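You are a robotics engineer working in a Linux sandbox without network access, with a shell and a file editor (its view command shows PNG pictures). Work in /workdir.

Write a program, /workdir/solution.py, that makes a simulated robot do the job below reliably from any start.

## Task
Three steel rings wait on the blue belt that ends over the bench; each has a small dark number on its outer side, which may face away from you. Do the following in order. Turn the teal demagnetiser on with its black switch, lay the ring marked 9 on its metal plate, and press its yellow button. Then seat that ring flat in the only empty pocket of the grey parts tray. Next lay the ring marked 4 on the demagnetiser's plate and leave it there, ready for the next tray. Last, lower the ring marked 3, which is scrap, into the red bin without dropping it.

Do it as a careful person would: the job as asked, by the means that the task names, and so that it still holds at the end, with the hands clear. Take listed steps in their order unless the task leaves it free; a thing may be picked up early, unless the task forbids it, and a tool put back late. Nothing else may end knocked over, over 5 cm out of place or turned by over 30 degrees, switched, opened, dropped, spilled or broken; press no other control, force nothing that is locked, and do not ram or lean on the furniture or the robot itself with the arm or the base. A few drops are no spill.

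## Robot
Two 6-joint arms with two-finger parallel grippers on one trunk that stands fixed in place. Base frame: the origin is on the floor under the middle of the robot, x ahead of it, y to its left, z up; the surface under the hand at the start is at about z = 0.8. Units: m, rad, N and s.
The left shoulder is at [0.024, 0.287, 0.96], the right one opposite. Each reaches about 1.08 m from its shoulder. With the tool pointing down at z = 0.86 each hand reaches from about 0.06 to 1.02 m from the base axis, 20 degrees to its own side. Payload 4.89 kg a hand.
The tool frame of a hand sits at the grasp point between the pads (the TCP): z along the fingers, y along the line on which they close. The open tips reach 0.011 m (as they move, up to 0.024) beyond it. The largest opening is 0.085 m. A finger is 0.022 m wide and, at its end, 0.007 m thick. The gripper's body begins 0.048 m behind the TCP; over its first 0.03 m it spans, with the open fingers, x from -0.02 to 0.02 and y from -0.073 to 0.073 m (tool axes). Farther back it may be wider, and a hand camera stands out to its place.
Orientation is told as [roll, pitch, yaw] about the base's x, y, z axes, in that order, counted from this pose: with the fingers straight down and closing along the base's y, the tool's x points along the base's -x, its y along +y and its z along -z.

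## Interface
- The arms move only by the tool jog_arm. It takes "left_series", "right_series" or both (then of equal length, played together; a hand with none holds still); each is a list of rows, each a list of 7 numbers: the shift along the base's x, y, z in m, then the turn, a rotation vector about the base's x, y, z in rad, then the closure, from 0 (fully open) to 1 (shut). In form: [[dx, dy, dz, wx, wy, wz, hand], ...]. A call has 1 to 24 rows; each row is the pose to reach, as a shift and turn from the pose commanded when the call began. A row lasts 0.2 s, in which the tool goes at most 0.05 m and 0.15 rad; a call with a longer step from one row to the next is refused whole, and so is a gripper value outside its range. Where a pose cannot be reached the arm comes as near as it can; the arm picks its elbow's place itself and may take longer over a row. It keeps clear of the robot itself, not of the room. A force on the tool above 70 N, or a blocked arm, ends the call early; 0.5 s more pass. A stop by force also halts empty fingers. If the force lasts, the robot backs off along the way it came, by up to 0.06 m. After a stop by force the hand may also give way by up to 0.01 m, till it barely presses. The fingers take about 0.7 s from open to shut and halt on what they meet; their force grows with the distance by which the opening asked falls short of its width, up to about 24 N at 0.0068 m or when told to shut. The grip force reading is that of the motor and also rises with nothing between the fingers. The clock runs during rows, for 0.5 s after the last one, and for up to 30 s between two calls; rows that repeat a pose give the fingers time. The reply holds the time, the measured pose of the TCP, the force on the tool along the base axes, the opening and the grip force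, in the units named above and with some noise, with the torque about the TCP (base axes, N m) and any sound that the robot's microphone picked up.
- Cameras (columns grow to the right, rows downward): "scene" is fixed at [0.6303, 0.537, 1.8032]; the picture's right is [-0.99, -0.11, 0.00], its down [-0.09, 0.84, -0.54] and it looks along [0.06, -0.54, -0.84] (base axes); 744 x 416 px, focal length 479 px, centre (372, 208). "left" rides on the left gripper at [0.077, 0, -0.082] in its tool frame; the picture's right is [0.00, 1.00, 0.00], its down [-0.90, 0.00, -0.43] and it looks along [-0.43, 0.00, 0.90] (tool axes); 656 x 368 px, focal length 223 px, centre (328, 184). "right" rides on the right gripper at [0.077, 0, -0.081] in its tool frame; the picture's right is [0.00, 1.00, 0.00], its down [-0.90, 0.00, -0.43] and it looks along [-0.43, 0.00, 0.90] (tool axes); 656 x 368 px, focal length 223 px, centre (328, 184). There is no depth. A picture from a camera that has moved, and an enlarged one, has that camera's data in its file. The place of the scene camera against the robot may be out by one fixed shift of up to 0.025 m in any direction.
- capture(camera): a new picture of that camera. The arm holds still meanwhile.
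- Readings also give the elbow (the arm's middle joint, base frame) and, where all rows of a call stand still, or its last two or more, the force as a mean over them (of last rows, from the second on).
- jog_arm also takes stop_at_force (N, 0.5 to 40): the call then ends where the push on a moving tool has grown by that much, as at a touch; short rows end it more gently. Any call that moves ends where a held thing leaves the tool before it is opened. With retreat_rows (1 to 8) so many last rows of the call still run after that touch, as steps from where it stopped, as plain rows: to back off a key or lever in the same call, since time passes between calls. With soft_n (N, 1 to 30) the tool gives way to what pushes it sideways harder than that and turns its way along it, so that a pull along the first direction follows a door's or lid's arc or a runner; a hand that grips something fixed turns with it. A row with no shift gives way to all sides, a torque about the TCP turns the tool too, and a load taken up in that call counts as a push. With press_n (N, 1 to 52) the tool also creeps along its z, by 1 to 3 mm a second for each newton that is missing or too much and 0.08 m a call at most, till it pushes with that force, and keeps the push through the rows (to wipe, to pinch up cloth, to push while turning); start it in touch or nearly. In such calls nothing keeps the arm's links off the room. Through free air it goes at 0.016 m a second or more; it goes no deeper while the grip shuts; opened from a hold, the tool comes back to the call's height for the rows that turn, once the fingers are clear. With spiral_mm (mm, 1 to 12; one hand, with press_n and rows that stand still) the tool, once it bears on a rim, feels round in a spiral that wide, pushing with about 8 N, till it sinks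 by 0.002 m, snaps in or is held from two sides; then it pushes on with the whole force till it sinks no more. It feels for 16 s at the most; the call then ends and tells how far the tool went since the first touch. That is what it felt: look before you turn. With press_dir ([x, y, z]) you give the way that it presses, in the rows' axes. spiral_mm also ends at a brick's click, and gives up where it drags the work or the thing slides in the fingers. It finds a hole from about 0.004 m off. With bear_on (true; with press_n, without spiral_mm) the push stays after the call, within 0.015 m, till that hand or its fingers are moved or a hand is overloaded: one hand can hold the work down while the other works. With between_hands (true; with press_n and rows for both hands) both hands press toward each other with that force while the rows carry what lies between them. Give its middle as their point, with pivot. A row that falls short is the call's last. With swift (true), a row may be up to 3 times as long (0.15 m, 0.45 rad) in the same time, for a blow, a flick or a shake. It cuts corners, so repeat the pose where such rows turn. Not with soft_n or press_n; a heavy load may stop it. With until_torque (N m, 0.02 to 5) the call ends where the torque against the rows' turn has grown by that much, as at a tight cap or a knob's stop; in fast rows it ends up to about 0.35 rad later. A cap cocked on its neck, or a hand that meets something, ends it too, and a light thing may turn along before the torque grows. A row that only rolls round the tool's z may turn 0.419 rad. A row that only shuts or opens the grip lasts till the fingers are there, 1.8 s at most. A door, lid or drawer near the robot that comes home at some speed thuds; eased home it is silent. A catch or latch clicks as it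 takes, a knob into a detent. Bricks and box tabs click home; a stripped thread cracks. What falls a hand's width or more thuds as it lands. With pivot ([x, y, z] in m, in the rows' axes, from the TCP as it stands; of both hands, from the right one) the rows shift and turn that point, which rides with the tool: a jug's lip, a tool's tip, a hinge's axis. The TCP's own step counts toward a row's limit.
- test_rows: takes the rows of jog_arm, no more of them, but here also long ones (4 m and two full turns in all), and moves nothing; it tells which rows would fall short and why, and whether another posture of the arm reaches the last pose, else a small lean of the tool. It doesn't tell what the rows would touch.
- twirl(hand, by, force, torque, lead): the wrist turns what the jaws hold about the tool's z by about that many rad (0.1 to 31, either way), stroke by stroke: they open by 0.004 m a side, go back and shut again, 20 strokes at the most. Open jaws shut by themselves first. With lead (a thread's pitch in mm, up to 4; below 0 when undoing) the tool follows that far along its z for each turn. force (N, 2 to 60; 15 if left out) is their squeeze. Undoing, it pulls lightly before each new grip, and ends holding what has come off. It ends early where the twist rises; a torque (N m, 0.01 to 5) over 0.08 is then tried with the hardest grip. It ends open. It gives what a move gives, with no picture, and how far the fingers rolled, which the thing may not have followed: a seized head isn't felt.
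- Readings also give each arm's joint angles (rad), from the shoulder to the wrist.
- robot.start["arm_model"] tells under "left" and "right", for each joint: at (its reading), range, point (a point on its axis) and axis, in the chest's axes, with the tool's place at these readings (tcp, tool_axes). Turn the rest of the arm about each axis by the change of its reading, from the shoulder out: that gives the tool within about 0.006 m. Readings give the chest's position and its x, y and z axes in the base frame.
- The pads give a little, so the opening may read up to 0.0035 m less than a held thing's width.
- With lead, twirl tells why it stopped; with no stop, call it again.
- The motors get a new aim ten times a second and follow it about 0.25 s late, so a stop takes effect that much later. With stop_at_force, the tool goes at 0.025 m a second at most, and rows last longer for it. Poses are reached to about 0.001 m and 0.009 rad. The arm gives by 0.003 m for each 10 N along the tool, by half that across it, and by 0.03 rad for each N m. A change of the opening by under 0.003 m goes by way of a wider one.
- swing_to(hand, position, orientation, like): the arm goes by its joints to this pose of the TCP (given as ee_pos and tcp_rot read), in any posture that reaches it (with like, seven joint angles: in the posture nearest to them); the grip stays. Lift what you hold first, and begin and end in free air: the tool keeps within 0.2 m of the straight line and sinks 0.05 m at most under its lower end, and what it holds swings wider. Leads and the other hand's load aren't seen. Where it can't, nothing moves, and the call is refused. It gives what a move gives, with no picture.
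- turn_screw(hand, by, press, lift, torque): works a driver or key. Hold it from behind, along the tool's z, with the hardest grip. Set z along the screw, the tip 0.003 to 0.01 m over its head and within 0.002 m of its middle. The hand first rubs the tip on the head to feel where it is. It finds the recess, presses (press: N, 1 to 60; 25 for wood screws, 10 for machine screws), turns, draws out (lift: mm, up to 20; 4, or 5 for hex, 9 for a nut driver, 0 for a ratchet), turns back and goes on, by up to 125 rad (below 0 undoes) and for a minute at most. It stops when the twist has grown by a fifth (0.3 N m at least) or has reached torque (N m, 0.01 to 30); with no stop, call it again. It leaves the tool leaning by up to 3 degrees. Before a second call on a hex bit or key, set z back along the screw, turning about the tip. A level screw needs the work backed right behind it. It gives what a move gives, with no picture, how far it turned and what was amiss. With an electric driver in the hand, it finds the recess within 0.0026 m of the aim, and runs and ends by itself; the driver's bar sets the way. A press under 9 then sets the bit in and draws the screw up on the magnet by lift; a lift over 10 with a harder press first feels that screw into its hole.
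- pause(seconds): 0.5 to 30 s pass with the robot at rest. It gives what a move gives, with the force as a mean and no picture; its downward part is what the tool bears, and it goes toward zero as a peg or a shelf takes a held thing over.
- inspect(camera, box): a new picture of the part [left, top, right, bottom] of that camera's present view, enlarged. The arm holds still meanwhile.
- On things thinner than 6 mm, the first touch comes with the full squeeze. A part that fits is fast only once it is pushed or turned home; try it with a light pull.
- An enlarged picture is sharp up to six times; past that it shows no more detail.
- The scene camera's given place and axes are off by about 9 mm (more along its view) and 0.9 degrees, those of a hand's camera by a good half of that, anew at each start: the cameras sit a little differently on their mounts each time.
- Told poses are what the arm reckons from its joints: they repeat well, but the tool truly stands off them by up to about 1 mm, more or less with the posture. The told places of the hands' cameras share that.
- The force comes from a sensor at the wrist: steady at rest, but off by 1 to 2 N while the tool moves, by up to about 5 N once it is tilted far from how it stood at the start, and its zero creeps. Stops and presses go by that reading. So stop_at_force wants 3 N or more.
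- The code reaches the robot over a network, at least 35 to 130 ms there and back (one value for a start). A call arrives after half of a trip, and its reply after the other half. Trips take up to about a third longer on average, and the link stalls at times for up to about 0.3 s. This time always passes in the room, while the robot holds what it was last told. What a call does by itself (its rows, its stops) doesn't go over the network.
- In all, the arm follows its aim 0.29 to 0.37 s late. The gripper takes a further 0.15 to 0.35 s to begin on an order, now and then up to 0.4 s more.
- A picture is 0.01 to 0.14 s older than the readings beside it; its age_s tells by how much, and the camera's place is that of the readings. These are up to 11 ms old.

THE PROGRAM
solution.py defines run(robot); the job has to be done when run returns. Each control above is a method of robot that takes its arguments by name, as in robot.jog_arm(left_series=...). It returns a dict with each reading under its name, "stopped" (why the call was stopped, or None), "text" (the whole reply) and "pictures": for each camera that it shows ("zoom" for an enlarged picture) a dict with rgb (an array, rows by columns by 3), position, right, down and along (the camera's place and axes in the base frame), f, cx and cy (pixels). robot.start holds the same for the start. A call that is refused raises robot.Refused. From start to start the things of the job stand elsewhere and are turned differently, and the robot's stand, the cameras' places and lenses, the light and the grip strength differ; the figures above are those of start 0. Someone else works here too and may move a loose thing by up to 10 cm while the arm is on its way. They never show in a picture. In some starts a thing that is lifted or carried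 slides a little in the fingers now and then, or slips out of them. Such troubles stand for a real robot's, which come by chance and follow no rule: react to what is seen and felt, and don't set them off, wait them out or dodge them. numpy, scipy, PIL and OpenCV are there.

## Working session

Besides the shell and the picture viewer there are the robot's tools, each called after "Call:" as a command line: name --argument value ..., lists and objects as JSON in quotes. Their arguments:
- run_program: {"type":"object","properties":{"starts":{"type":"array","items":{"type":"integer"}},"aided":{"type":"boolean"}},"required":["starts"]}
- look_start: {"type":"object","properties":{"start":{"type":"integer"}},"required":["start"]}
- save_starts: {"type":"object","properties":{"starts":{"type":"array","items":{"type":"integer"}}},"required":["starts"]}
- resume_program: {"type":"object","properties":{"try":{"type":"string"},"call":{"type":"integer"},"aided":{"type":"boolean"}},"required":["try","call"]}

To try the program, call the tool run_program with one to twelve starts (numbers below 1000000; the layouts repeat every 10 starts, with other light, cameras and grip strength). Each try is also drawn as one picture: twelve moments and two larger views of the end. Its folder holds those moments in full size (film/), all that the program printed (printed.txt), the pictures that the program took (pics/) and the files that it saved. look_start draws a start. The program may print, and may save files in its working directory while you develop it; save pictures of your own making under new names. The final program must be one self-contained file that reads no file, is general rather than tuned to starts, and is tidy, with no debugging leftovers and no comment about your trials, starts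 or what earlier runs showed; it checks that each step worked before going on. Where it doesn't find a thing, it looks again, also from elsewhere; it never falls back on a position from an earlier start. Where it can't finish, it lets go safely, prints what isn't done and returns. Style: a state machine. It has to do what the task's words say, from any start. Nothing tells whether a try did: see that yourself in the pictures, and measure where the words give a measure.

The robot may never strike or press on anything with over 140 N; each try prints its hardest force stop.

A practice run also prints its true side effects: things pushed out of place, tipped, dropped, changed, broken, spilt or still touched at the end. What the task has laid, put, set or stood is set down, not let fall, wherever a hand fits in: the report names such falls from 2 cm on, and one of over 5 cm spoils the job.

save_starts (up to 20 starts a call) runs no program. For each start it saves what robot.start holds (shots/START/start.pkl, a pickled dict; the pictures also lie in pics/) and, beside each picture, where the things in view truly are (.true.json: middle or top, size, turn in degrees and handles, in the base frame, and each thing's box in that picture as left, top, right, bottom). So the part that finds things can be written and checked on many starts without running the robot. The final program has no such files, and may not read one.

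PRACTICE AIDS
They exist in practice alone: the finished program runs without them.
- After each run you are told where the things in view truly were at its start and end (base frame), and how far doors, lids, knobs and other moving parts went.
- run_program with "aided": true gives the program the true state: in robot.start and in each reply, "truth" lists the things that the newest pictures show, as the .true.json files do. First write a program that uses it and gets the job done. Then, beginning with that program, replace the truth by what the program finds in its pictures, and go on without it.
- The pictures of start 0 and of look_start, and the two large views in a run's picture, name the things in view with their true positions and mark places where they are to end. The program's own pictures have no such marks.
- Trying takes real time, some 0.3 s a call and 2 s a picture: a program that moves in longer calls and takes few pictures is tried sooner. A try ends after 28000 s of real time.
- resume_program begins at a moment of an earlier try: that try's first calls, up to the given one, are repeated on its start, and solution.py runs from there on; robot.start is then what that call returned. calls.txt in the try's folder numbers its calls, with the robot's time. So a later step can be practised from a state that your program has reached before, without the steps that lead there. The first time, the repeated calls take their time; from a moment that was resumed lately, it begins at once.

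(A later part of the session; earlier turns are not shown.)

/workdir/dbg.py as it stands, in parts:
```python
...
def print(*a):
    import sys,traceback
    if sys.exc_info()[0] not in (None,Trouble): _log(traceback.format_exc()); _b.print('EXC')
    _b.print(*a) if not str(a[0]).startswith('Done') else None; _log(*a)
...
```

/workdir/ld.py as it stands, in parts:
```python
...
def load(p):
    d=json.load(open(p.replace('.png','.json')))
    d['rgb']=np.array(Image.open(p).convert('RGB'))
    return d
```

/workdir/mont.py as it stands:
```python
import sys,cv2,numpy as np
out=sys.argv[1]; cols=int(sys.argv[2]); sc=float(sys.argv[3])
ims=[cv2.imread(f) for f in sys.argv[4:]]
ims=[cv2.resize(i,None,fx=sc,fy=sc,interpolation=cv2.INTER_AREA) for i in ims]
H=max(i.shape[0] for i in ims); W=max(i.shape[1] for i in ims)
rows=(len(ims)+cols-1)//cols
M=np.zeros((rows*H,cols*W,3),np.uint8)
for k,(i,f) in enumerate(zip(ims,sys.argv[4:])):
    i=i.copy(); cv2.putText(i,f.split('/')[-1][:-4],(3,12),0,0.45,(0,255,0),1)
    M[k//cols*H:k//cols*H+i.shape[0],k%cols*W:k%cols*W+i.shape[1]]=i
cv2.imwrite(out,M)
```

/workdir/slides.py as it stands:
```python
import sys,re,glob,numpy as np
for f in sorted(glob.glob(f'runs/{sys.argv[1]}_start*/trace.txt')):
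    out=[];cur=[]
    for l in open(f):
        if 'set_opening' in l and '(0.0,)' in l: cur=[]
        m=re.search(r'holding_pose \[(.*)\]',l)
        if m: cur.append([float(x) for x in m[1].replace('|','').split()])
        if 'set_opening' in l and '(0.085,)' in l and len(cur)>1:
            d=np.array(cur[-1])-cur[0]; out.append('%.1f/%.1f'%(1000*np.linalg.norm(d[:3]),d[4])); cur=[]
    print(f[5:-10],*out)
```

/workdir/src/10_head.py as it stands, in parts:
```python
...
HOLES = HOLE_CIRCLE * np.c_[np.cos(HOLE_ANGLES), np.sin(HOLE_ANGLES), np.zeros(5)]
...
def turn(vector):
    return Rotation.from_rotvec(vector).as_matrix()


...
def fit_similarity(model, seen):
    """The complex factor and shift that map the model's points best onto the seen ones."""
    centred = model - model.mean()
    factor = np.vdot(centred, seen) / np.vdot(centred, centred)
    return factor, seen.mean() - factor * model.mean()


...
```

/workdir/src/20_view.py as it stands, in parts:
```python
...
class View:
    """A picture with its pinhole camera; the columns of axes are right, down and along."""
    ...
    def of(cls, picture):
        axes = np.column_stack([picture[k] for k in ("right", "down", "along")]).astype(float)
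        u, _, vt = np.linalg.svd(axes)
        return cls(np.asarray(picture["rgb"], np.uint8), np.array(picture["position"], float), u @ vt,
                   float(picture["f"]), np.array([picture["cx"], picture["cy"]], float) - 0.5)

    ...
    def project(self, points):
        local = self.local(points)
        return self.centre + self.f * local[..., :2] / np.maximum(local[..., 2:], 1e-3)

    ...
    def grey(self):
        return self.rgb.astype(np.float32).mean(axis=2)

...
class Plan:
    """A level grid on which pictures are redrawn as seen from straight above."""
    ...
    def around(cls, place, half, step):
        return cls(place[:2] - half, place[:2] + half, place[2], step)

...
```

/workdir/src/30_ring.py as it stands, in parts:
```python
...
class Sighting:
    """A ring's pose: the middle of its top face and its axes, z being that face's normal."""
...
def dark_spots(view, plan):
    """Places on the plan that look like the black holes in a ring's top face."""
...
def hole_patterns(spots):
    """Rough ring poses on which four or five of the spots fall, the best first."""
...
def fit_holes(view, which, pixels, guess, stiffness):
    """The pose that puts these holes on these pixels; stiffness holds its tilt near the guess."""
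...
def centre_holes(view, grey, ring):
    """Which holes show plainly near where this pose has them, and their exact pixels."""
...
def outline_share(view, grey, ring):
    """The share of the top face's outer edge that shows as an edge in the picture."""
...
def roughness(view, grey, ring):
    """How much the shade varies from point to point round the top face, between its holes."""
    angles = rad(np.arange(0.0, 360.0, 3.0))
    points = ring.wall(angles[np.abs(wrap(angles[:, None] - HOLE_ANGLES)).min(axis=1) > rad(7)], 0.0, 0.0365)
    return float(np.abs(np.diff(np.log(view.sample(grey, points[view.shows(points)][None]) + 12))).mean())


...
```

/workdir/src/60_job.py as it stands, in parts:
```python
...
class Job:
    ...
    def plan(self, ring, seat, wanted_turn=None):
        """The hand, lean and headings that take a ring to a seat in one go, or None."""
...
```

```bash
cd /workdir && cat src/50_arm.py dbg.py
```

```text
# ---------------------------------------------------------------- arms

LEAST_BEND, EASY_BEND = 0.22, 0.40
LEAST_WRIST_Z, EASY_WRIST_Z = BENCH_Z + 0.14, BENCH_Z + 0.185


class Chain:
    """An arm's kinematics, to tell beforehand which poses it reaches."""

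    def __init__(self, model, chest):
        self.used = [i for i, (low, high) in enumerate(model["range"]) if high > low]
        self.rest = np.array(model["at"])[self.used]
        self.points = np.array(model["point"])[self.used] + chest
        self.axes = np.array(model["axis"])[self.used]
        self.tcp = np.array(model["tcp"]) + chest
        self.tool = np.array(model["tool_axes"]).T
        self.low, self.high = np.array(model["range"])[self.used].T
        self.base = self.points[0]
        self.sense = self.axes[0, 2]

    def forward(self, joints):
        """The tool's place and axes, and each joint's point and axis."""
        spins = Rotation.from_rotvec(self.axes * (joints - self.rest)[:, None]).as_matrix()
        axes, shift, points, lines = np.eye(3), np.zeros(3), [], []
        for point, line, spin in zip(self.points, self.axes, spins):
            points.append(axes @ point + shift)
            lines.append(axes @ line)
            axes = axes @ spin
            shift = points[-1] - axes @ point
        return axes @ self.tcp + shift, axes @ self.tool, np.array(points), np.array(lines)

    def solve(self, pose, joints, margin=0.01):
        """The joint angles near these for a pose, so far within their limits; or None."""
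        wanted = tool_axes(pose)
        for _ in range(25):
            tcp, axes, points, lines = self.forward(joints)
            error = np.append(pose[:3] - tcp, 0.3 * Rotation.from_matrix(wanted @ axes.T).as_rotvec())
            if np.linalg.norm(error) < 5e-4:
                return joints if np.all((joints > self.low + margin) & (joints < self.high - margin)) else None
            jacobian = np.vstack([np.cross(lines, tcp - points).T, 0.3 * lines.T])
            step = np.linalg.solve(jacobian.T @ jacobian + 1e-5 * np.eye(6), jacobian.T @ error)
            joints = joints + step * min(1.0, 0.5 / np.abs(step).max())
            joints[2] = max(joints[2], 0.05)
        return None

    def azimuth(self, place):
        """The bearing of the arm's plane when the hand is at this place."""
        offset = (self.tcp - self.base) @ self.axes[1]
        return bearing(place[:2] - self.base[:2]) - np.arcsin(np.clip(offset / gap(place, self.base), -1, 1))

    def unwound(self, pose):
        """The pose with its heading counted the way that the wrist can turn to it."""
        azimuth = self.azimuth(pose)
        return make_pose(pose, azimuth + (pose[3] - azimuth) % (2 * np.pi), pose[4])

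    def posture(self, pose):
        """How far the elbow is still bent at a pose, and how high the wrist is; zeros if out of reach."""
        pose = self.unwound(pose)
        azimuth = self.azimuth(pose)
        roll = self.sense * (azimuth + np.pi - pose[3])
        joints = self.solve(pose, np.array([self.sense * azimuth, 0.3, 1.5, 1.7, 1.57, roll]), 0.06)
        return (0.0, 0.0) if joints is None else (joints[2], self.forward(joints)[2][3, 2])

    def follows(self, poses, joints):
        """Whether the arm can go in straight lines through these poses."""
        for a, b in zip(poses, poses[1:]):
            for share in np.linspace(0, 1, 2 + int(stride(a, b) / 0.08))[1:]:
                joints = self.solve(a + share * (b - a), joints)
                if joints is None:
                    return False
        return True


def stride(a, b):
    """The length of a move, a turn counting as the shift that takes equally long."""
    return max(np.linalg.norm(b[:3] - a[:3]), np.hypot(*(b[3:] - a[3:])) / 3)


class Hand:
    """One arm with its gripper and its camera."""

    def __init__(self, robot, side):
        self.robot, self.side = robot, side
        self.reading = robot.start
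        self.chain = Chain(robot.start["arm_model"][side], np.array(robot.start["chest position"]))
        self.closure = 0.0
        self.mount = np.zeros(6)
        self.calibrated = False
        self.frame = View.of(robot.start["pictures"][side])

    def read(self, name):
        return np.array(self.reading[f"{self.side}_{name}"], float)

    @property
    def joints(self):
        return self.read("joint angles")[self.chain.used]

    @property
    def axes(self):
        return Rotation.from_euler("xyz", self.read("tcp_rot")).as_matrix() @ np.diag([-1.0, 1.0, -1.0])

    @property
    def pose(self):
        axes, joints = self.axes, self.joints
        heading = bearing(axes[:, 1]) + np.pi / 2
        by_joints = self.chain.sense * (joints[0] - joints[5]) + np.pi
        lean = np.arctan2(axes[:, 2] @ unit(heading), -axes[2, 2])
        return make_pose(self.read("ee_pos"), by_joints + wrap(heading - by_joints), lean)

    def jog(self, poses, **options):
        """Play these poses as rows; gives why the call was stopped, or None."""
        place, axes = self.read("ee_pos"), self.axes
        rows = [[*(pose[:3] - place), *Rotation.from_matrix(tool_axes(pose) @ axes.T).as_rotvec(), self.closure]
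                for pose in poses]
        self.reading = self.robot.jog_arm(**{f"{self.side}_series": np.array(rows).tolist()}, **options)
        return self.reading["stopped"]

    def line(self, goal, step=0.04, **options):
        """Go straight to a pose, setting off and arriving gently; gives why it stopped, or None."""
        start = self.pose
        goal = self.chain.unwound(goal)
        pieces = int(np.ceil(max(stride(start, goal) / (18 * step), abs(goal[3] - start[3]) / 2.6, 1e-6)))
        for piece in range(1, pieces + 1):
            a, b = self.pose, start + (goal - start) * piece / pieces
            count = max(1, int(np.ceil(stride(a, b) / step)))
            pace = np.ones(count) if options or count < 2 else np.r_[0.33, 0.67, np.ones(count - 1), 0.67, 0.33]
            stopped = self.jog([a + share * (b - a) for share in np.cumsum(pace) / pace.sum()], **options)
            if stopped:
                return stopped
        return None

    def move(self, goal, step=0.04):
        """A straight move through free air, which has to arrive."""
        stopped = self.line(goal, step)
        if stopped or np.linalg.norm(self.pose[:3] - goal[:3]) > 0.006:
            raise Trouble(f"the {self.side} hand did not get to its pose ({stopped})")

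    def route(self, goal):
        """Poses that lead to the goal at a clear height, drawing the arm in to turn if need be."""
        start, goal = self.pose, self.chain.unwound(goal)
        first, last = (raised(pose, max(pose[2], CARRY_Z)) for pose in (start, goal))

        def drawn_in(pose, radius):
            out = gap(pose, self.chain.base)
            place = pose[:3] - unit(bearing(pose[:3] - self.chain.base)) * (out - np.clip(out, 0.5, radius))
            return make_pose(place, pose[3] + self.chain.azimuth(place) - self.chain.azimuth(pose), pose[4])

        detours = [[]]
        for radius in (0.85, 0.68):
            a, b = drawn_in(first, radius), drawn_in(last, radius)
            detours += [[b], [a], [a, b]]
        for detour in detours:
            poses = [start, first, *detour, last, goal]
            if self.chain.follows(poses, self.joints):
                return [b for a, b in zip(poses, poses[1:]) if stride(a, b) > 5e-4]
        return None

    def can_go(self, goal):
        return self.chain.posture(goal)[0] > LEAST_BEND and self.route(goal) is not None

    def travel(self, goal, step=0.04):
        poses = self.route(goal)
        if poses is None:
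            raise Trouble(f"the {self.side} hand finds no way to {np.round(goal, 2)}")
        for pose in poses:
            self.move(pose, step)

    def set_opening(self, opening):
        self.closure = float(np.clip(1 - opening / MAX_OPENING, 0, 1))
        self.reading = self.robot.jog_arm(**{f"{self.side}_series": [[0.0] * 6 + [self.closure]] * 2})

    def look(self):
        picture = self.robot.capture(camera=self.side)["pictures"][self.side]
        return View.of(picture).remounted(self.mount)

    def camera_at(self, pose):
        """The view that the camera would have at this pose, without a picture of its own."""
        axes = tool_axes(pose)
        return View(self.frame.rgb, pose[:3] + axes @ CAMERA_IN_TOOL, axes @ CAMERA_AXES_IN_TOOL,
                    self.frame.f, self.frame.centre).remounted(self.mount)

    def zoom(self, place, half):
        """An enlarged picture of a level square of this half width round a place, or None."""
        view = self.camera_at(self.pose)
        box = enlarging_box(view, place, half)
        if box is None:
            return None
        return View.of(self.robot.inspect(camera=self.side, box=box)["pictures"]["zoom"]).remounted(self.mount)


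def enlarging_box(view, place, half):
    """The part of a picture that holds a ring-high disc with this top and radius, or None."""
    rim = place + half * np.array([unit(a) for a in np.arange(12) * np.pi / 6])
    pixels = view.project(np.vstack([rim, rim - UP * RING_H]))
    low = np.clip(np.floor(pixels.min(axis=0)), 0, view.size)
    high = np.clip(np.ceil(pixels.max(axis=0)), 0, view.size)
    if not view.shows(place) or np.min(high - low) < 12:
        return None
    return [int(v) for v in (*low, *high)]




# ======== development tracing (not part of the final program)
import time as _time, functools as _ft
import builtins as _b
def _log(*a):
    with open('trace.txt','a') as f: _b.print(*a,file=f)
def print(*a):
    import sys,traceback
    if sys.exc_info()[0] not in (None,Trouble): _log(traceback.format_exc()); _b.print('EXC')
    _b.print(*a) if not str(a[0]).startswith('Done') else None; _log(*a)
_same=same_figures
def same_figures(a,b):
    _log('   . figures',round(float(cv2.matchTemplate(a, b[4:-4, 4:-4], cv2.TM_CCOEFF_NORMED).max()),2)); cv2.imwrite('figures.png',np.clip(np.hstack([a,b])*400,0,255).astype(np.uint8)); return _same(a,b)
def _trace():
    def wrapm(cls,name,show):
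        f=getattr(cls,name)
        @_ft.wraps(f)
        def g(self,*a,**k):
            t=_time.process_time(); r=f(self,*a,**k)
            try: m=show(self,a,k,r)
            except Exception as e: m='dbg err %r'%e
            if m: _log('   .',name,m,'cpu %.1f'%(_time.process_time()-t) if _time.process_time()-t>1 else '')
            return r
        setattr(cls,name,g)
    P=lambda p:'[%.4f %.4f %.4f | %.0f %.1f]'%(*p[:3],np.degrees(p[3]),np.degrees(p[4]))
    S=lambda s:'(%.4f %.4f %.4f y%.0f t%.1f)'%(*s.top,np.degrees(s.yaw),np.degrees(s.tilt))
    wrapm(Hand,'jog',lambda s,a,k,r:'%s t=%.0f %s F%s M%s op %.4f %s %s %s'%(s.side[0],s.reading['clock'],P(s.pose),s.read('ft_force'),s.read('moment'),s.read('opening'),k or '',(r or '').replace('the commanded pose now','').replace('the force on the tool changed by as much as was asked','touch')[:70],[l for l in s.reading['text'].split('\n') if 'sound' in l or 'heard' in l] or '') if (k or r or s.closure>0) else None)
    wrapm(Hand,'set_opening',lambda s,a,k,r:'%s t=%.0f %s -> %.4f grip %.1f F%s'%(s.side[0],s.reading['clock'],a,s.read('opening'),s.read('grasp_force'),s.read('ft_force')))
    wrapm(Job,'sight',lambda s,a,k,r:S(r[1]) if r else 'None at %s'%a[1].round(3))
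    wrapm(Job,'calibrate',lambda s,a,k,r:'%s %s'%((a[0].mount[:3]*1000).round(1),np.degrees(a[0].mount[3:]).round(2)))
    wrapm(Job,'locate_tray',lambda s,a,k,r:'%s %.1f'%(s.tray.pocket.round(4),np.degrees(s.tray.heading)))
    wrapm(Job,'locate_bin',lambda s,a,k,r:'%s %.1f'%(s.bin.foot.round(4),np.degrees(s.bin.heading)))
    wrapm(Job,'locate_demagnetiser',lambda s,a,k,r:str([v.round(4) for v in vars(s.demagnetiser).values()]))
    wrapm(Job,'locate_belt_rings',lambda s,a,k,r:'%s %s'%(s.belt.end.round(3),[S(x.seen) for x in s.rings]))
    wrapm(Job,'read_switch',lambda s,a,k,r:'%s %.0f'%(s.demagnetiser.switch.round(4),np.degrees(r)))
    wrapm(Job,'read_from_here',lambda s,a,k,r:'%s %s'%(P(s.right.pose),[([int(100*v) for v in x.likeness.values()],int(x.searched.sum())) for x in s.rings]))
    wrapm(Job,'plan',lambda s,a,k,r:'%s %s pick %.0f lean %.0f drop %.0f'%(a[1].name,r.hand.side,np.degrees(r.pick_heading),np.degrees(r.lean),np.degrees(r.seat_heading)) if r else a[1].name+' None')
    wrapm(Job,'holding_pose',lambda s,a,k,r:P(r))
    wrapm(Job,'best_reading_pose',lambda s,a,k,r:None if r is not None else 'None')
    wrapm(Job,'search',lambda s,a,k,r:S(a[0].seen))
    wrapm(Job,'recheck_bin',lambda s,a,k,r:'moved' if r else None)
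    wrapm(Job,'recheck_pocket',lambda s,a,k,r:'moved' if r else None)
_trace()
```

```bash
cd /workdir && cat src/35_digits.py src/40_things.py
```

```text
# ---------------------------------------------------------------- the numbers on the rings

# Pen strokes of upright hand-written digits, in mm to the right and downward.
STROKES = {
    3: [[(-3.6, -7.4), (-1.9, -8.9), (0.3, -9.6), (2.3, -8.9), (3.2, -6.9), (2.8, -4.9), (1.0, -2.6), (-0.7, -0.9),
         (1.3, 0.9), (3.2, 3.1), (3.7, 5.4), (2.8, 8.1), (0.5, 9.6), (-1.7, 9.1), (-3.5, 7.4)]],
    4: [[(0.7, -9.0), (-4.0, 2.7), (4.2, 2.7)], [(2.0, -3.7), (1.7, 9.0)]],
    9: [[(3.4, -6.1), (0.9, -7.9), (-1.4, -7.9), (-3.0, -5.9), (-3.0, -2.6), (-1.4, -0.6), (0.7, -0.9), (2.4, -3.4),
         (3.4, -6.1), (2.2, -2.1), (0.1, 3.1), (-1.9, 6.4), (-3.5, 7.9)]],
}
WALL_STEP = 0.0005
WALL_ANGLES = np.linspace(0, 2 * np.pi, round(2 * np.pi * RING_R / WALL_STEP), endpoint=False)
WALL_DEPTHS = np.arange(0.001, RING_H - 0.002, WALL_STEP)
GLYPH_WIDTH, GLYPH_HEIGHT = 35, 42
SECTORS = np.arange(72) * 2 * np.pi / 72


def glyphs(digit):
    """Pictures of a digit in several slants and sizes, on the grid of the unrolled wall."""
    fine = 4
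    middle = np.array([GLYPH_WIDTH, GLYPH_HEIGHT]) * fine / 2
    for slant, wide, tall in itertools.product((0.0, 0.15, 0.3, 0.45), (1.0, 1.2), (0.9, 1.0)):
        canvas = np.zeros((GLYPH_HEIGHT * fine, GLYPH_WIDTH * fine), np.uint8)
        for stroke in STROKES[digit]:
            line = np.array(stroke) @ [[wide, 0], [-slant * tall, tall]] * 0.001 / WALL_STEP * fine + middle
            cv2.polylines(canvas, [np.round(line).astype(np.int32)], False, 255, 2 * fine)
        small = cv2.resize(canvas, (GLYPH_WIDTH, GLYPH_HEIGHT), interpolation=cv2.INTER_AREA)
        yield cv2.GaussianBlur(small.astype(np.float32), (0, 0), 1.1)


GLYPHS = {digit: list(glyphs(digit)) for digit in STROKES}


def facing(ring, angles, eye):
    """How squarely the wall faces the eye at these angles: 1 head-on, 0 edge-on."""
    points = ring.wall(angles, RING_H / 2)
    sight = eye - points
    return np.sum((points - ring.middle) * sight, axis=-1) / RING_R / np.linalg.norm(sight, axis=-1)


def digit_likeness(view, ring):
    """For each digit, how well the best place on the ring's visible wall resembles it."""
    start = bearing(ring.axes.T @ (view.position - ring.top)) + np.pi
    angles = start + WALL_ANGLES
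    points = ring.wall(angles[None, :], WALL_DEPTHS[:, None])
    usable = np.nonzero((facing(ring, angles, view.position) > 0.15) & view.shows(points).all(axis=0))[0]
    if len(usable) < GLYPH_WIDTH:
        return dict.fromkeys(GLYPHS, 0.0)
    points = points[:, usable[0]:usable[-1] + 1]
    wall = np.log(cv2.GaussianBlur(view.sample(cv2.GaussianBlur(view.grey(), (0, 0), 0.6), points), (0, 0), 0.6) + 8)
    ink = cv2.GaussianBlur(np.minimum(cv2.morphologyEx(wall, cv2.MORPH_BLACKHAT, disc(4)), 0.5), (0, 0), 0.8)
    return {digit: max(float(cv2.matchTemplate(ink, glyph, cv2.TM_CCOEFF_NORMED).max()) for glyph in variants)
            for digit, variants in GLYPHS.items()}


def behind_fingers(view, pixels):
    """Whether the open fingers may cover these pixels of a hand camera's whole picture."""
    aside = np.abs(pixels[..., 0] - view.centre[0]) / view.f
    below = (pixels[..., 1] - view.centre[1]) / view.f
    return below > np.interp(aside, [0.32, 0.34, 0.56, 0.80, 1.50], [0.74, 0.06, 0.06, 0.32, 0.48])


def past_fingers(view, points):
    return view.shows(points, 6) & ~behind_fingers(view, view.project(points))


def legible_sectors(view, ring, others):
    """The sectors of a ring's wall in which this view would show a whole digit well."""
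    if not past_fingers(view, ring.wall(SECTORS[::6, None], np.array([0.0, RING_H]))).all():
        return np.zeros(len(SECTORS), bool)
    sharp = facing(ring, SECTORS, view.position) > max(0.3, view.local(ring.top)[2])
    feet = ring.wall(SECTORS, RING_H - 0.003)
    for other in others:
        rays = view.position - feet
        rise = max(other.top[2] - feet[0, 2], 0.0) / rays[:, 2:]
        for share in (0.5, 1.0):
            sharp &= np.linalg.norm((feet + share * rise * rays - other.top)[:, :2], axis=1) > RING_R
    return ndimage.minimum_filter1d(sharp, 5, mode="wrap")


# ---------------------------------------------------------------- the other things

def teal(rgb):
    return hue_mask(rgb, 145, 195, 0.14)


def blue(rgb):
    return hue_mask(rgb, 212, 250, 0.52, 45)


def red(rgb):
    return hue_mask(rgb, 335, 18, 0.33)


def yellow(rgb):
    return hue_mask(rgb, 35, 70, 0.35, 90)


def coloured_patch(view, colour, z, least_area):
    """The middle of the largest patch of a colour on the bench, or None."""
    plan = Plan((0.15, -0.7), (1.1, 0.6), z, 0.004)
    parts = blobs(view.sample(colour(view.rgb), plan.points))
    if not parts or len(parts[0]) * plan.step ** 2 < least_area:
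        return None
    return plan.place(cv2.minAreaRect(parts[0])[0])


@dataclass
class Block:
    """An upright box that the gripper has to keep out of; its place is the middle of its top."""
    top: np.ndarray
    heading: float
    half: tuple
    rounding: float = 0.0

    def distance(self, points):
        local = np.abs((points - self.top) @ turn(UP * self.heading)[:, :2]) - self.half
        aside = np.linalg.norm(np.maximum(local, 0), axis=-1) + np.minimum(local.max(axis=-1), 0) - self.rounding
        return np.maximum(aside, points[..., 2] - self.top[2])


@dataclass
class Belt:
    """The blue belt: the middle of its near end, and the way from there along it."""
    end: np.ndarray
    heading: float
    half_width = 0.06

    def place(self, along, aside=0.0, above=0.0):
        return self.end + along * unit(self.heading) + aside * unit(self.heading + np.pi / 2) + above * UP

    def local(self, place):
        return (place[:3] - self.end) @ turn(UP * self.heading)

    def carries(self, ring):
        along, aside, above = self.local(ring.top)
        return along > 0 and abs(aside) < self.half_width and abs(above - RING_H) < 0.02

    def blocks(self):
        """Its body, its end stop and the two posts of its light barrier."""
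        posts = [Block(self.place(0.03, side * 0.077, 0.021), self.heading, (0.014, 0.007)) for side in (-1, 1)]
        return [Block(self.place(0.6, 0, -0.002), self.heading, (0.6, 0.07)),
                Block(self.place(-0.009, 0, 0.015), self.heading, (0.005, 0.072)), *posts]


def find_belt(view):
    """The blue strip of the belt's width that lies over the bench, or None."""
    plan = Plan((0.3, -0.7), (1.0, 0.5), BELT_Z, 0.003)
    points = plan.points[view.sample(blue(view.rgb), plan.points) > 0]
    if len(points) * plan.step ** 2 < 0.012:
        return None
    edges = np.arange(-1.5, 1.5, 0.002)
    half = round(Belt.half_width / 0.002)
    window = np.r_[-2 * np.ones(8), np.ones(2 * half), -2 * np.ones(8)]

    def best_strip(heading):
        score = np.convolve(np.histogram(points @ unit(heading + np.pi / 2), edges)[0], window, "same")
        return score.max(), heading, edges[score.argmax()]

    score, heading, aside = max(best_strip(heading) for heading in rad(np.arange(-45, 45.5, 0.5)))
    along = points[np.abs(points @ unit(heading + np.pi / 2) - aside) < Belt.half_width] @ unit(heading)
    if score * plan.step ** 2 < 0.012 or np.ptp(along) < 0.25:
        return None
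    end = (np.sort(along)[12] - 0.005) * unit(heading) + aside * unit(heading + np.pi / 2) + BELT_Z * UP
    return Belt(end, heading)


@dataclass
class Demagnetiser:
    plate: np.ndarray
    button: np.ndarray
    switch: np.ndarray
    button_height = 0.014
    handle_height = 0.030
    throw = rad(-60)

    @property
    def off_bearing(self):
        """The way that the switch points when it is off."""
        return bearing(self.switch - self.plate) - np.pi / 2

    @property
    def display(self):
        """The middle of the figures on the gauss display."""
        return self.switch + 0.059 * unit(self.off_bearing) + 0.008 * unit(self.off_bearing + np.pi / 2)

    def blocks(self):
        middle = self.plate + 0.045 * unit(self.off_bearing + np.pi / 2)
        return [Block(middle - 0.002 * UP, self.off_bearing, (0.085, 0.12)),
                Block(self.switch + self.handle_height * UP, 0.0, (0, 0), 0.018),
                Block(self.button + self.button_height * UP, 0.0, (0, 0), 0.015)]


def find_button(view, near):
    """The foot of the yellow button, or None."""
    plan = Plan.around(np.append(near[:2], CASE_Z + Demagnetiser.button_height - 0.002), 0.16, 0.001)
    for part in blobs(view.sample(yellow(view.rgb), plan.points)):
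        (_, _), sides, _ = cv2.minAreaRect(part)
        if 0.014 < min(sides) * plan.step and max(sides) * plan.step < 0.034:
            return np.append(plan.place(part.mean(axis=0))[:2], CASE_Z)
    return None


def find_knob(view, near, half, step):
    """The foot of the switch, found as a black disc in a bright bezel on the teal case, or None."""
    plan = Plan.around(np.append(near[:2], CASE_Z + 0.006), half, step)
    grey = view.sample(view.grey(), plan.points)
    case = view.sample(teal(view.rgb), plan.points).astype(np.float32)
    if not case.any():
        return None
    shade = np.clip(grey / np.median(grey[case > 0]), 0.65, 1.35)
    span = np.arange(-round(0.022 / step), round(0.022 / step) + 1) * step
    radius = np.hypot(*np.meshgrid(span, span))
    pattern = np.select([radius < 0.0143, radius < 0.0166], [-1.0, 1.0]).astype(np.float32)
    match = cv2.matchTemplate(shade, pattern, cv2.TM_CCOEFF_NORMED)
    surround = ((radius > 0.019) & (radius < 0.022)).astype(np.float32)
    match[cv2.matchTemplate(case, surround / surround.sum(), cv2.TM_CCORR) < 0.3] = 0
    _, score, _, corner = cv2.minMaxLoc(match)
    return np.append(plan.place(np.add(corner, len(span) // 2))[:2], CASE_Z) if score > 0.4 else None


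def find_demagnetiser(view, near):
    """The plate, found as the large gap in the teal case, and the controls; or None."""
    plan = Plan.around(np.append(near[:2], PLATE_Z), 0.22, 0.001)
    case = view.sample(teal(view.rgb), plan.points)
    parts = blobs(cv2.morphologyEx(case, cv2.MORPH_CLOSE, disc(3)))
    button = find_button(view, near)
    if not parts or button is None:
        return None
    whole = cv2.fillConvexPoly(np.zeros_like(case), cv2.convexHull(parts[0].astype(np.int32)), 1)
    plates = blobs(cv2.morphologyEx(whole & (1 - case), cv2.MORPH_OPEN, disc(25)))
    switch = find_knob(view, button, 0.09, 0.001)
    if not plates or switch is None:
        return None
    middle, sides, _ = cv2.minAreaRect(plates[0])
    if not 0.105 < min(sides) * plan.step <= max(sides) * plan.step < 0.15:
        return None
    return Demagnetiser(plan.place(middle), button, switch)


def switch_bearing(view, foot):
    """The way that the white line on the switch's handle points, or None."""
    angles = rad(np.arange(0.0, 360.0, 2.0))
    rays = np.array([unit(a) for a in angles])[:, None, :] * np.linspace(0.005, 0.010, 11)[:, None]
    bright = view.sample(view.grey(), foot + Demagnetiser.handle_height * UP + rays).mean(axis=1)
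    if bright.max() < 1.6 * np.median(bright):
        return None
    weight = np.maximum(bright - (bright.max() + np.median(bright)) / 2, 0)
    return float(np.angle(weight @ np.exp(1j * angles)))


def display_figures(view, demagnetiser):
    """The dark marks on the part of the display that holds the figures."""
    across, along = np.meshgrid(np.arange(-0.010, 0.010, 0.0004), np.arange(-0.018, 0.018, 0.0004))
    offsets = np.stack([across, along, np.zeros_like(along)], -1) @ turn(UP * demagnetiser.off_bearing).T
    grey = np.log(view.sample(cv2.GaussianBlur(view.grey(), (0, 0), 1.0), demagnetiser.display + offsets) + 8)
    return cv2.GaussianBlur(cv2.morphologyEx(grey, cv2.MORPH_BLACKHAT, disc(5)), (0, 0), 0.8)


def same_figures(first, second):
    return cv2.matchTemplate(first, second[4:-4, 4:-4], cv2.TM_CCOEFF_NORMED).max() > 0.88


@dataclass
class Tray:
    """The middle of the empty pocket's floor, the way its walls run and the rings in the others."""
    pocket: np.ndarray
    heading: float
    rings: list


def find_tray(rings):
    """The one free place in the two by three grid that five of these rings stand on, or None."""
    level = [ring for ring in rings if abs(ring.top[2] - POCKET_Z - RING_H) < 0.015 and ring.tilt < rad(6)]
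    for five in itertools.combinations(level, 5):
        spots = np.array([complex(*ring.top[:2]) for ring in five])
        steps = (spots[:, None] - spots).ravel()
        steps = steps[np.abs(np.abs(steps) - POCKET_PITCH) < 0.012]
        if len(steps) < 10:
            continue
        step = POCKET_PITCH * np.exp(1j * np.angle(np.sum(steps ** 4)) / 4)
        cells = np.round((spots - spots[0]) / step)
        free = [complex(i, j) for i in range(int(cells.real.min()), int(cells.real.max()) + 1)
                for j in range(int(cells.imag.min()), int(cells.imag.max()) + 1) if complex(i, j) not in cells]
        step, origin = fit_similarity(cells, spots)
        if len(free) == 1 and np.abs(origin + step * cells - spots).max() < 0.007:
            pocket = origin + step * free[0]
            return Tray(np.array([pocket.real, pocket.imag, POCKET_Z]), float(np.angle(step)), list(five))
    return None


@dataclass
class Bin:
    """The red bin: the middle of its foot and the way to its low front wall."""
    foot: np.ndarray
    heading: float
    front_height = 0.065
    floor_height = 0.004

    def panels(self):
        """The corners of its floor and of its four walls."""
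        corners = np.array([[1, 1, 0], [-1, 1, 0], [-1, -1, 0], [1, -1, 0]]) * BIN_SIZE / 2
        heights = [BIN_SIZE[2]] * 3 + [self.front_height]
        walls = [[a, b, b + h * UP, a + h * UP] for a, b, h in zip(corners, np.roll(corners, -1, 0), heights)]
        return self.foot + np.array([corners, *walls]) @ turn(UP * self.heading).T

    def block(self):
        return Block(self.foot + BIN_SIZE[2] * UP, self.heading, BIN_SIZE[:2] / 2)

    def holds(self, place):
        return self.block().distance(place) < 0


def find_bin(view, near, hidden):
    """Fit the bin's outline to the red in a picture, leaving out the hidden pixels; None if it won't fit."""
    seen = cv2.morphologyEx(red(view.rgb), cv2.MORPH_CLOSE, disc(2)) & ~hidden
    worth = np.where(hidden, 0, np.where(seen, 1, -1)).astype(np.float32)

    def cover(v):
        mask = np.zeros_like(seen)
        for panel in view.project(Bin(np.array([v[0], v[1], BENCH_Z]), v[2]).panels()):
            cv2.fillConvexPoly(mask, np.round(np.clip(panel, -3000, 3000) * 16).astype(np.int32), 1, shift=4)
        return mask

    def misfit(v):
        return -cv2.mean(worth, cover(v))[0] * cv2.countNonZero(cover(v))

    def refine(start, size):
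        simplex = start + np.vstack([np.zeros(3), np.diag([size, size, 8 * size])])
        return optimize.minimize(misfit, start, method="Nelder-Mead",
                                 options={"initial_simplex": simplex, "xatol": size / 40, "fatol": 30})

    rough = min((refine(np.array([near[0], near[1], heading]), 0.04) for heading in np.arange(6) * np.pi / 3),
                key=lambda fit: fit.fun).x
    best = min((refine(rough + [0, 0, flip], 0.008) for flip in (0, np.pi)), key=lambda fit: fit.fun).x
    covered = cover(best) & ~hidden
    both = np.count_nonzero(covered & seen)
    if both < 2500 or both < 0.9 * np.count_nonzero(covered) or both < 0.8 * len(blobs(seen)[0]):
        return None
    return Bin(np.array([best[0], best[1], BENCH_Z]), best[2])
```

```bash
cd /workdir && grep -n -B6 -A10 "not where" runs/010_start0/trace.txt | cut -c1-200 | head -120; cat runs/010_start0/printed.txt
```

```text
83-   . plan the plate left pick 275 lean 20 drop 275 cpu 1.3
84-   . sight (0.7442 -0.2159 0.9059 y111 t0.4) 
85-   . jog l t=223 [0.7442 -0.2158 0.9284 | 275 19.8] F[0.6 0.3 0.9] M[ 0.01  0.11 -0.01] op 0.0850 {'stop_at_force': 5}   
86-   . sight (0.7442 -0.2160 0.9060 y111 t0.5) 
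87-   . jog l t=226 [0.7442 -0.2159 0.9008 | 275 20.2] F[ 0.2 -0.1  0.1] M[0.01 0.02 0.02] op 0.0850 {'stop_at_force': 5}   
88-   . sight None at [ 0.744 -0.216  0.906] 
89:lay_second_ring: ring 4 is not where it was
90-   . sight (0.7456 -0.2155 0.9063 y111 t0.1) 
91-   . search (0.7456 -0.2155 0.9063 y111 t0.1) cpu 1.6
92-   . plan the plate left pick 275 lean 20 drop 275 cpu 1.1
93-   . sight (0.7439 -0.2158 0.9056 y111 t0.4) 
94-   . jog l t=249 [0.7437 -0.2155 0.9281 | 275 20.1] F[0.9 0.6 0.6] M[-0.05  0.13 -0.02] op 0.0850 {'stop_at_force': 5}   
95-   . sight (0.7440 -0.2162 0.9058 y111 t0.5) 
96-   . jog l t=252 [0.7450 -0.2163 0.9006 | 275 20.1] F[ 0.9 -0.1  0.2] M[ 0.03  0.13 -0.06] op 0.0850 {'stop_at_force': 5}   
97-   . sight None at [ 0.744 -0.216  0.906] 
98:lay_second_ring: ring 4 is not where it was
99-   . sight (0.7457 -0.2155 0.9059 y111 t0.1) 
100-   . search (0.7457 -0.2155 0.9059 y111 t0.1) cpu 1.8
101-   . plan the plate left pick 275 lean 20 drop 275 cpu 1.4
102-   . sight (0.7438 -0.2160 0.9063 y111 t0.3) 
103-   . jog l t=276 [0.7437 -0.2162 0.9286 | 275 19.7] F[1.1 0.8 0.5] M[-0.09  0.17 -0.04] op 0.0850 {'stop_at_force': 5}   
104-   . sight (0.7443 -0.2163 0.9058 y111 t0.5) 
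105-   . jog l t=279 [0.7445 -0.2161 0.9005 | 275 20.1] F[0.6 0.5 0.8] M[-0.03  0.09 -0.01] op 0.0850 {'stop_at_force': 5}   
106-   . sight None at [ 0.744 -0.216  0.906] 
107:lay_second_ring: ring 4 is not where it was
108-   . sight (0.7457 -0.2156 0.9060 y111 t0.1) 
109-   . search (0.7457 -0.2156 0.9060 y111 t0.1) cpu 1.6
110-   . plan the plate left pick 275 lean 20 drop 275 cpu 1.1
111-   . sight (0.7441 -0.2160 0.9062 y111 t0.5) 
112-   . jog l t=304 [0.7444 -0.2157 0.9284 | 275 20.3] F[0.8 0.5 0.2] M[-0.05  0.13 -0.03] op 0.0850 {'stop_at_force': 5}   
113-   . sight (0.7442 -0.2162 0.9062 y111 t0.5) 
114-   . jog l t=307 [0.7442 -0.2156 0.9010 | 275 19.9] F[0.8 0.5 0.8] M[-0.02  0.11 -0.02] op 0.0850 {'stop_at_force': 5}   
115-   . sight None at [ 0.744 -0.216  0.906] 
116:lay_second_ring: ring 4 is not where it was
117-   . sight (0.7458 -0.2155 0.9062 y111 t0.1) 
118-   . search (0.7458 -0.2155 0.9062 y111 t0.1) cpu 1.8
119-   . plan the plate left pick 275 lean 20 drop 275 cpu 1.2
120-   . sight (0.7443 -0.2159 0.9055 y111 t0.3) 
121-   . jog l t=330 [0.7441 -0.2152 0.9273 | 275 19.9] F[0.8 0.8 0.1] M[-0.08  0.1  -0.02] op 0.0850 {'stop_at_force': 5}   
122-   . sight (0.7443 -0.2158 0.9060 y111 t0.4) 
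123-   . jog l t=334 [0.7445 -0.2162 0.9015 | 275 19.9] F[0.3 0.9 0.3] M[-0.12  0.04  0.01] op 0.0850 {'stop_at_force': 5}   
124-   . sight (0.7442 -0.2162 0.9063 y111 t0.4) 
125-   . set_opening l t=336 (0.0,) -> 0.0796 grip 24.0 F[0.7 1.4 1.2] 
126-   . jog l t=338 [0.7448 -0.2160 0.9743 | 275 19.8] F[ 0.1  1.1 -3.7] M[-0.14  0.02  0.  ] op 0.0796    
lay_second_ring: ring 4 is not where it was
lay_second_ring: ring 4 is not where it was
lay_second_ring: ring 4 is not where it was
lay_second_ring: ring 4 is not where it was
The job is done.
```

```bash
cd /workdir && for s in 24 26; do echo == $s; grep -n -B8 -A8 "not where" runs/010_start$s/trace.txt | cut -c1-200; done; python3 slides.py 010; ls runs/010_start0 runs/010_start0/pics | head -30
```

```text
== 24
80-   . jog l t=202 [0.5600 0.0576 0.8311 | 135 -0.2] F[ 0.2 -0.2 -2.2] M[ 0.08 -0.03  0.01] op 0.0800 {'stop_at_force': 5} stopped in row 8 (left hand): touch;  lies on the row's line, as far a  
81-   . set_opening l t=203 (0.085,) -> 0.0852 grip 0.0 F[-0.1 -0.7  0.1] 
82-   . sight (0.5601 0.0577 0.8312 y74 t0.2) 
83-Done: seat ring 9 in the tray.
84-   . plan the plate right pick 85 lean 20 drop 85 
85-   . sight (0.7709 -0.3102 0.9060 y-98 t0.2) 
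86-   . jog r t=222 [0.7706 -0.3109 0.9278 | 85 19.8] F[0.1 1.1 0.5] M[-0.18  0.04  0.01] op 0.0852 {'stop_at_force': 5}   
87-   . sight None at [ 0.771 -0.31   0.906] 
88:lay_second_ring: ring 4 is not where it was
89-   . sight (0.7274 -0.2974 0.9062 y-97 t0.4) 
90-   . search (0.7274 -0.2974 0.9062 y-97 t0.4) cpu 2.0
91-   . plan the plate right pick 85 lean 20 drop 85 cpu 1.5
92-   . sight (0.7269 -0.2974 0.9059 y-97 t0.2) 
93-   . jog r t=240 [0.7266 -0.2974 0.9280 | 85 19.8] F[0.9 0.6 0.5] M[-0.1   0.13  0.04] op 0.0852 {'stop_at_force': 5}   
94-   . sight (0.7270 -0.2974 0.9058 y-97 t0.2) 
95-   . jog r t=244 [0.7270 -0.2972 0.9008 | 85 20.1] F[0.2 1.  0.7] M[-0.17  0.04  0.02] op 0.0852 {'stop_at_force': 5}   
96-   . sight (0.7269 -0.2972 0.9058 y-97 t0.3) 
== 26
69-   . set_opening l t=170 (0.085,) -> 0.0852 grip 0.1 F[ 0.  -0.8 -0.2] 
70-   . sight (0.8209 0.1506 0.8773 y4 t0.2) 
71-   . figures 0.36
72-Done: press the yellow button.
73-   . plan the pocket left pick 135 lean 0 drop 135 
74-   . sight (0.8213 0.1504 0.8763 y4 t0.2) 
75-   . jog l t=187 [0.8214 0.1497 0.9027 | 135 0.1] F[ 0.4 -0.5  0.2] M[0.05 0.06 0.01] op 0.0852 {'stop_at_force': 5}   
76-   . sight None at [0.821 0.15  0.876] 
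77:seat_first_ring: ring 9 is not where it was
78-   . sight (0.8363 0.2001 0.8773 y1 t0.2) 
79-   . search (0.8363 0.2001 0.8773 y1 t0.2) cpu 1.5
80-   . plan the pocket left pick 135 lean 0 drop 135 
81-   . sight (0.8368 0.2001 0.8768 y1 t0.1) 
82-   . jog l t=201 [0.8368 0.2004 0.9039 | 135 -0.2] F[ 0.2 -0.5  0.3] M[0.05 0.04 0.02] op 0.0852 {'stop_at_force': 5}   
83-   . sight (0.8368 0.2000 0.8765 y1 t0.2) 
84-   . jog l t=204 [0.8372 0.1994 0.8766 | 135 0.1] F[-0.1 -0.9  0.3] M[ 0.1  -0.01  0.02] op 0.0852 {'stop_at_force': 5}   
85-   . sight (0.8365 0.1999 0.8767 y1 t0.2) 
010_start0 0.4/1.7 0.5/0.0 0.4/0.3 0.4/-0.3
010_start15 0.4/0.0 0.3/0.1 0.2/-0.3 0.6/0.0
010_start20 0.5/2.3 0.2/0.0 0.1/0.1 0.2/-0.5
010_start21 0.5/-0.5 0.2/0.1 0.1/-0.3 0.2/-0.2
010_start22 0.8/0.9 0.3/-0.2 0.1/-0.3 0.3/0.1
010_start23 0.3/-0.6 0.5/0.0 0.4/-0.2 0.4/0.5
010_start24 0.3/0.6 0.6/-0.1 0.2/-0.3 0.9/-0.1
010_start25 0.1/-1.0 1.0/-0.1 0.9/-0.9 0.5/-0.2
010_start26 0.5/-0.4 0.2/0.0 0.3/-0.4 0.3/-0.1
010_start27 0.6/-0.3 0.1/-0.1 0.3/0.1 0.4/-0.4
010_start28 0.1/-0.1 0.2/0.2 0.4/-0.1 0.2/0.0
010_start29 1.1/-0.4 0.4/0.0 0.3/-0.7 0.2/0.0
runs/010_start0:
calls.txt
figures.png
film
film.png
pics
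printed.txt
solution.py
trace.txt

runs/010_start0/pics:
000_left.json
000_left.png
000_right.json
000_right.png
000_scene.json
000_scene.png
003_left.json
003_left.png
004_zoom.json
004_zoom.png
007_left.json
007_left.png
008_zoom.json
008_zoom.png
010_left.json
010_left.png
011_zoom.json
011_zoom.png
014_left.json
```

```bash
cd /workdir && awk '$0~/22[0-9]\./' runs/010_start0/calls.txt | head; cat ld.py; sed -n 1,5p runs/010_start0/calls.txt; grep -n "inspect" runs/010_start0/calls.txt | sed -n 38,60p
```

```text
143 220.6 s jog_arm
144 222.8 s jog_arm
145 222.9 s inspect
146 223.8 s jog_arm
147 225.9 s jog_arm
148 225.9 s inspect
149 228.3 s jog_arm
import json, numpy as np
from PIL import Image
import solution as S
def load(p):
    d=json.load(open(p.replace('.png','.json')))
    d['rgb']=np.array(Image.open(p).convert('RGB'))
    return d
1 2.5 s jog_arm
2 4.8 s jog_arm
3 4.8 s capture
4 4.9 s inspect
5 8.7 s jog_arm
142:142 219.7 s inspect
145:145 222.9 s inspect
148:148 225.9 s inspect
153:153 235.4 s inspect
154:154 237.0 s inspect
158:158 246.1 s inspect
161:161 249.3 s inspect
164:164 252.3 s inspect
169:169 261.8 s inspect
170:170 263.5 s inspect
174:174 273.0 s inspect
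177:177 276.0 s inspect
180:180 279.1 s inspect
185:185 288.5 s inspect
186:186 290.1 s inspect
190:190 300.9 s inspect
193:193 303.9 s inspect
196:196 306.9 s inspect
201:201 316.3 s inspect
202:202 318.1 s inspect
206:206 327.3 s inspect
209:209 330.5 s inspect
212:212 333.5 s inspect
```

```bash
cd /workdir && python3 mont.py v/a.png 2 0.9 runs/010_start0/pics/148_zoom.png runs/010_start0/pics/212_zoom.png && cat > an10.py <<'E'
import sys,numpy as np, solution as S
from ld import load
def probe(p,top):
    v=S.View.of(load(p)); g=v.grey(); plan=S.Plan.around(np.array(top),0.065,0.0007)
    sp=S.dark_spots(v,plan); print(p,len(sp))
    for which,places in S.hole_patterns(sp)[:3]:
        model=S.HOLES[which,0]+1j*S.HOLES[which,1]
        tw,mid=S.fit_similarity(model,places[:,0]+1j*places[:,1])
        r=S.Sighting(np.array([mid.real,mid.imag,plan.z]),S.turn(S.UP*np.angle(tw)))
        r,miss=S.fit_holes(v,which,v.project(places),r,0.004); print(' rough',which,r.top.round(4),round(miss,5))
        for _ in range(3):
            w,px=S.centre_holes(v,g,r)
            if len(w)<4: print('  few',w); break
            r,miss=S.fit_holes(v,w,px,r,0.002)
        else: print('  ',w,r.top.round(4),round(miss,5),'outline',S.outline_share(v,g,r),'rough',S.roughness(v,g,r))
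if __name__=='__main__':
    for n in (148,164,180,196,212): probe('runs/010_start0/pics/%d_zoom.png'%n,[0.744,-0.216,0.906])
E
python3 an10.py
```

```text
[ WARN:0@0.009] global loadsave.cpp:275 findDecoder imread_('runs/010_start0/pics/148_zoom.png'): can't open/read file: check file path/integrity
[ WARN:0@0.009] global loadsave.cpp:275 findDecoder imread_('runs/010_start0/pics/212_zoom.png'): can't open/read file: check file path/integrity
Traceback (most recent call last):
  File "/workdir/mont.py", line 4, in <module>
    ims=[cv2.resize(i,None,fx=sc,fy=sc,interpolation=cv2.INTER_AREA) for i in ims]
         ~~~~~~~~~~^^^^^^^^^^^^^^^^^^^^^^^^^^^^^^^^^^^^^^^^^^^^^^^^^
cv2.error: OpenCV(4.12.0) /io/opencv/modules/imgproc/src/resize.cpp:4208: error: (-215:Assertion failed) !ssize.empty() in function 'resize'
python3.13: can't open file '/workdir/an10.py': [Errno 2] No such file or directory
```

View /workdir/v/a.png

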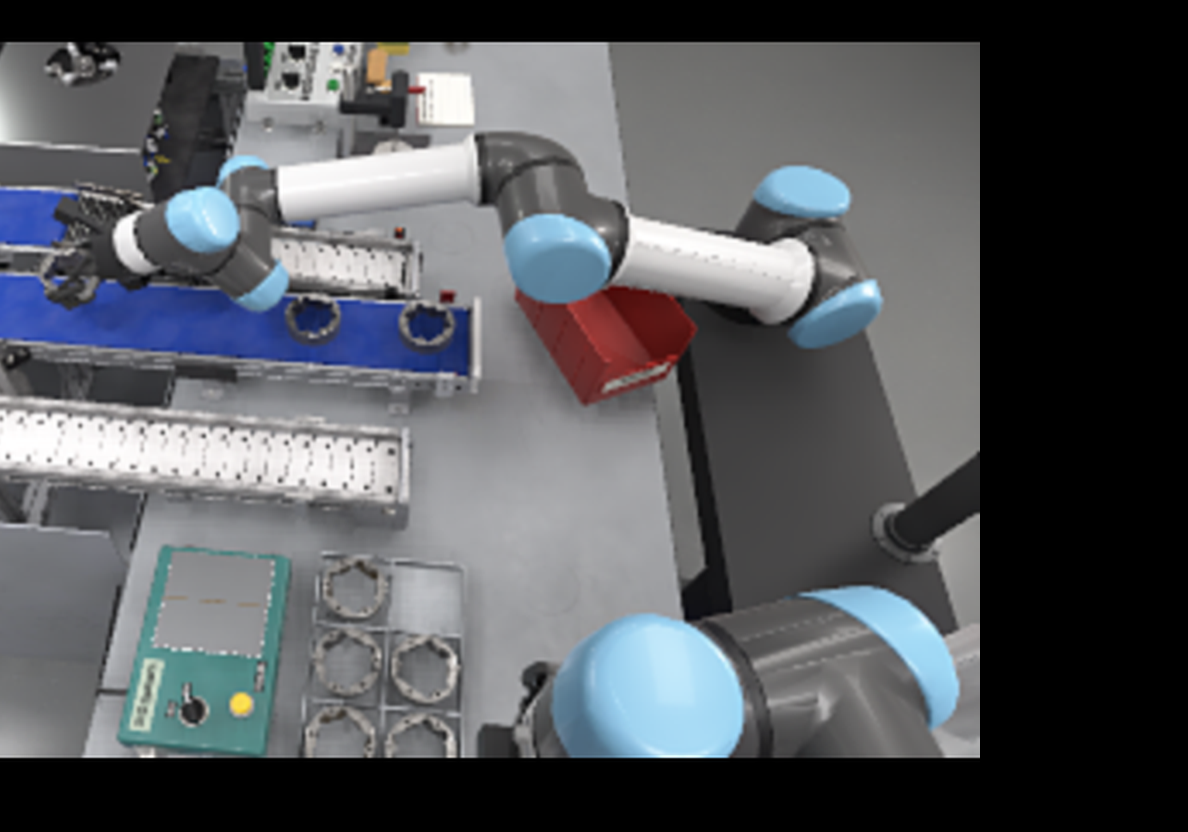

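```bash
cd /workdir && ls runs/010_start0/pics/*.png | xargs -n1 basename | tr '\n' ' '; cat runs/010_start0/pics/011_zoom.json
```

```text
000_left.png 000_right.png 000_scene.png 003_left.png 004_zoom.png 007_left.png 008_zoom.png 010_left.png 011_zoom.png 014_left.png 015_zoom.png 017_zoom.png 019_zoom.png 022_zoom.png 024_zoom.png 027_zoom.png 032_left.png 033_zoom.png 034_scene.png 036_left.png 038_zoom.png 055_zoom.png 058_right.png 060_right.png 063_zoom.png 065_zoom.png 068_zoom.png 070_zoom.png 073_zoom.png 076_right.png 077_scene.png 079_right.png 082_zoom.png 083_zoom.png 086_zoom.png 093_zoom.png 096_zoom.png 100_zoom.png 103_zoom.png 107_zoom.png 114_zoom.png 119_left.png 120_zoom.png 122_zoom.png 123_zoom.png 134_zoom.png 136_left.png 137_zoom.png 140_zoom.png 144_zoom.png 147_zoom.png 151_zoom.png 154_left.png 155_zoom.png 163_zoom.png 168_zoom.png 171_zoom.png 174_zoom.png 179_right.png 180_zoom.png 181_zoom.png 186_zoom.png 189_zoom.png 192_zoom.png 197_right.png 198_zoom.png 199_zoom.png 204_zoom.png 207_zoom.png 210_zoom.png 215_right.png 216_zoom.png 217_zoom.png 221_zoom.png 225_zoom.png 228_zoom.png 232_right.png 233_zoom.png 234_zoom.png 239_zoom.png 242_zoom.png 245_zoom.png 248_zoom.png 253_zoom.png 259_zoom.png 264_right.png 267_zoom.png 270_zoom.png 273_zoom.png 276_zoom.png 278_right.png 279_zoom.png 288_zoom.png 293_left.png 294_zoom.png {"position": [0.2926, 0.178, 1.1134], "right": [0.0008, 1.0, -0.0012], "down": [0.9037, -0.0001, 0.4282], "along": [0.4282, -0.0015, -0.9037], "f": 460.8, "cx": 328.0, "cy": 124.0, "age_s": 0.125}
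```

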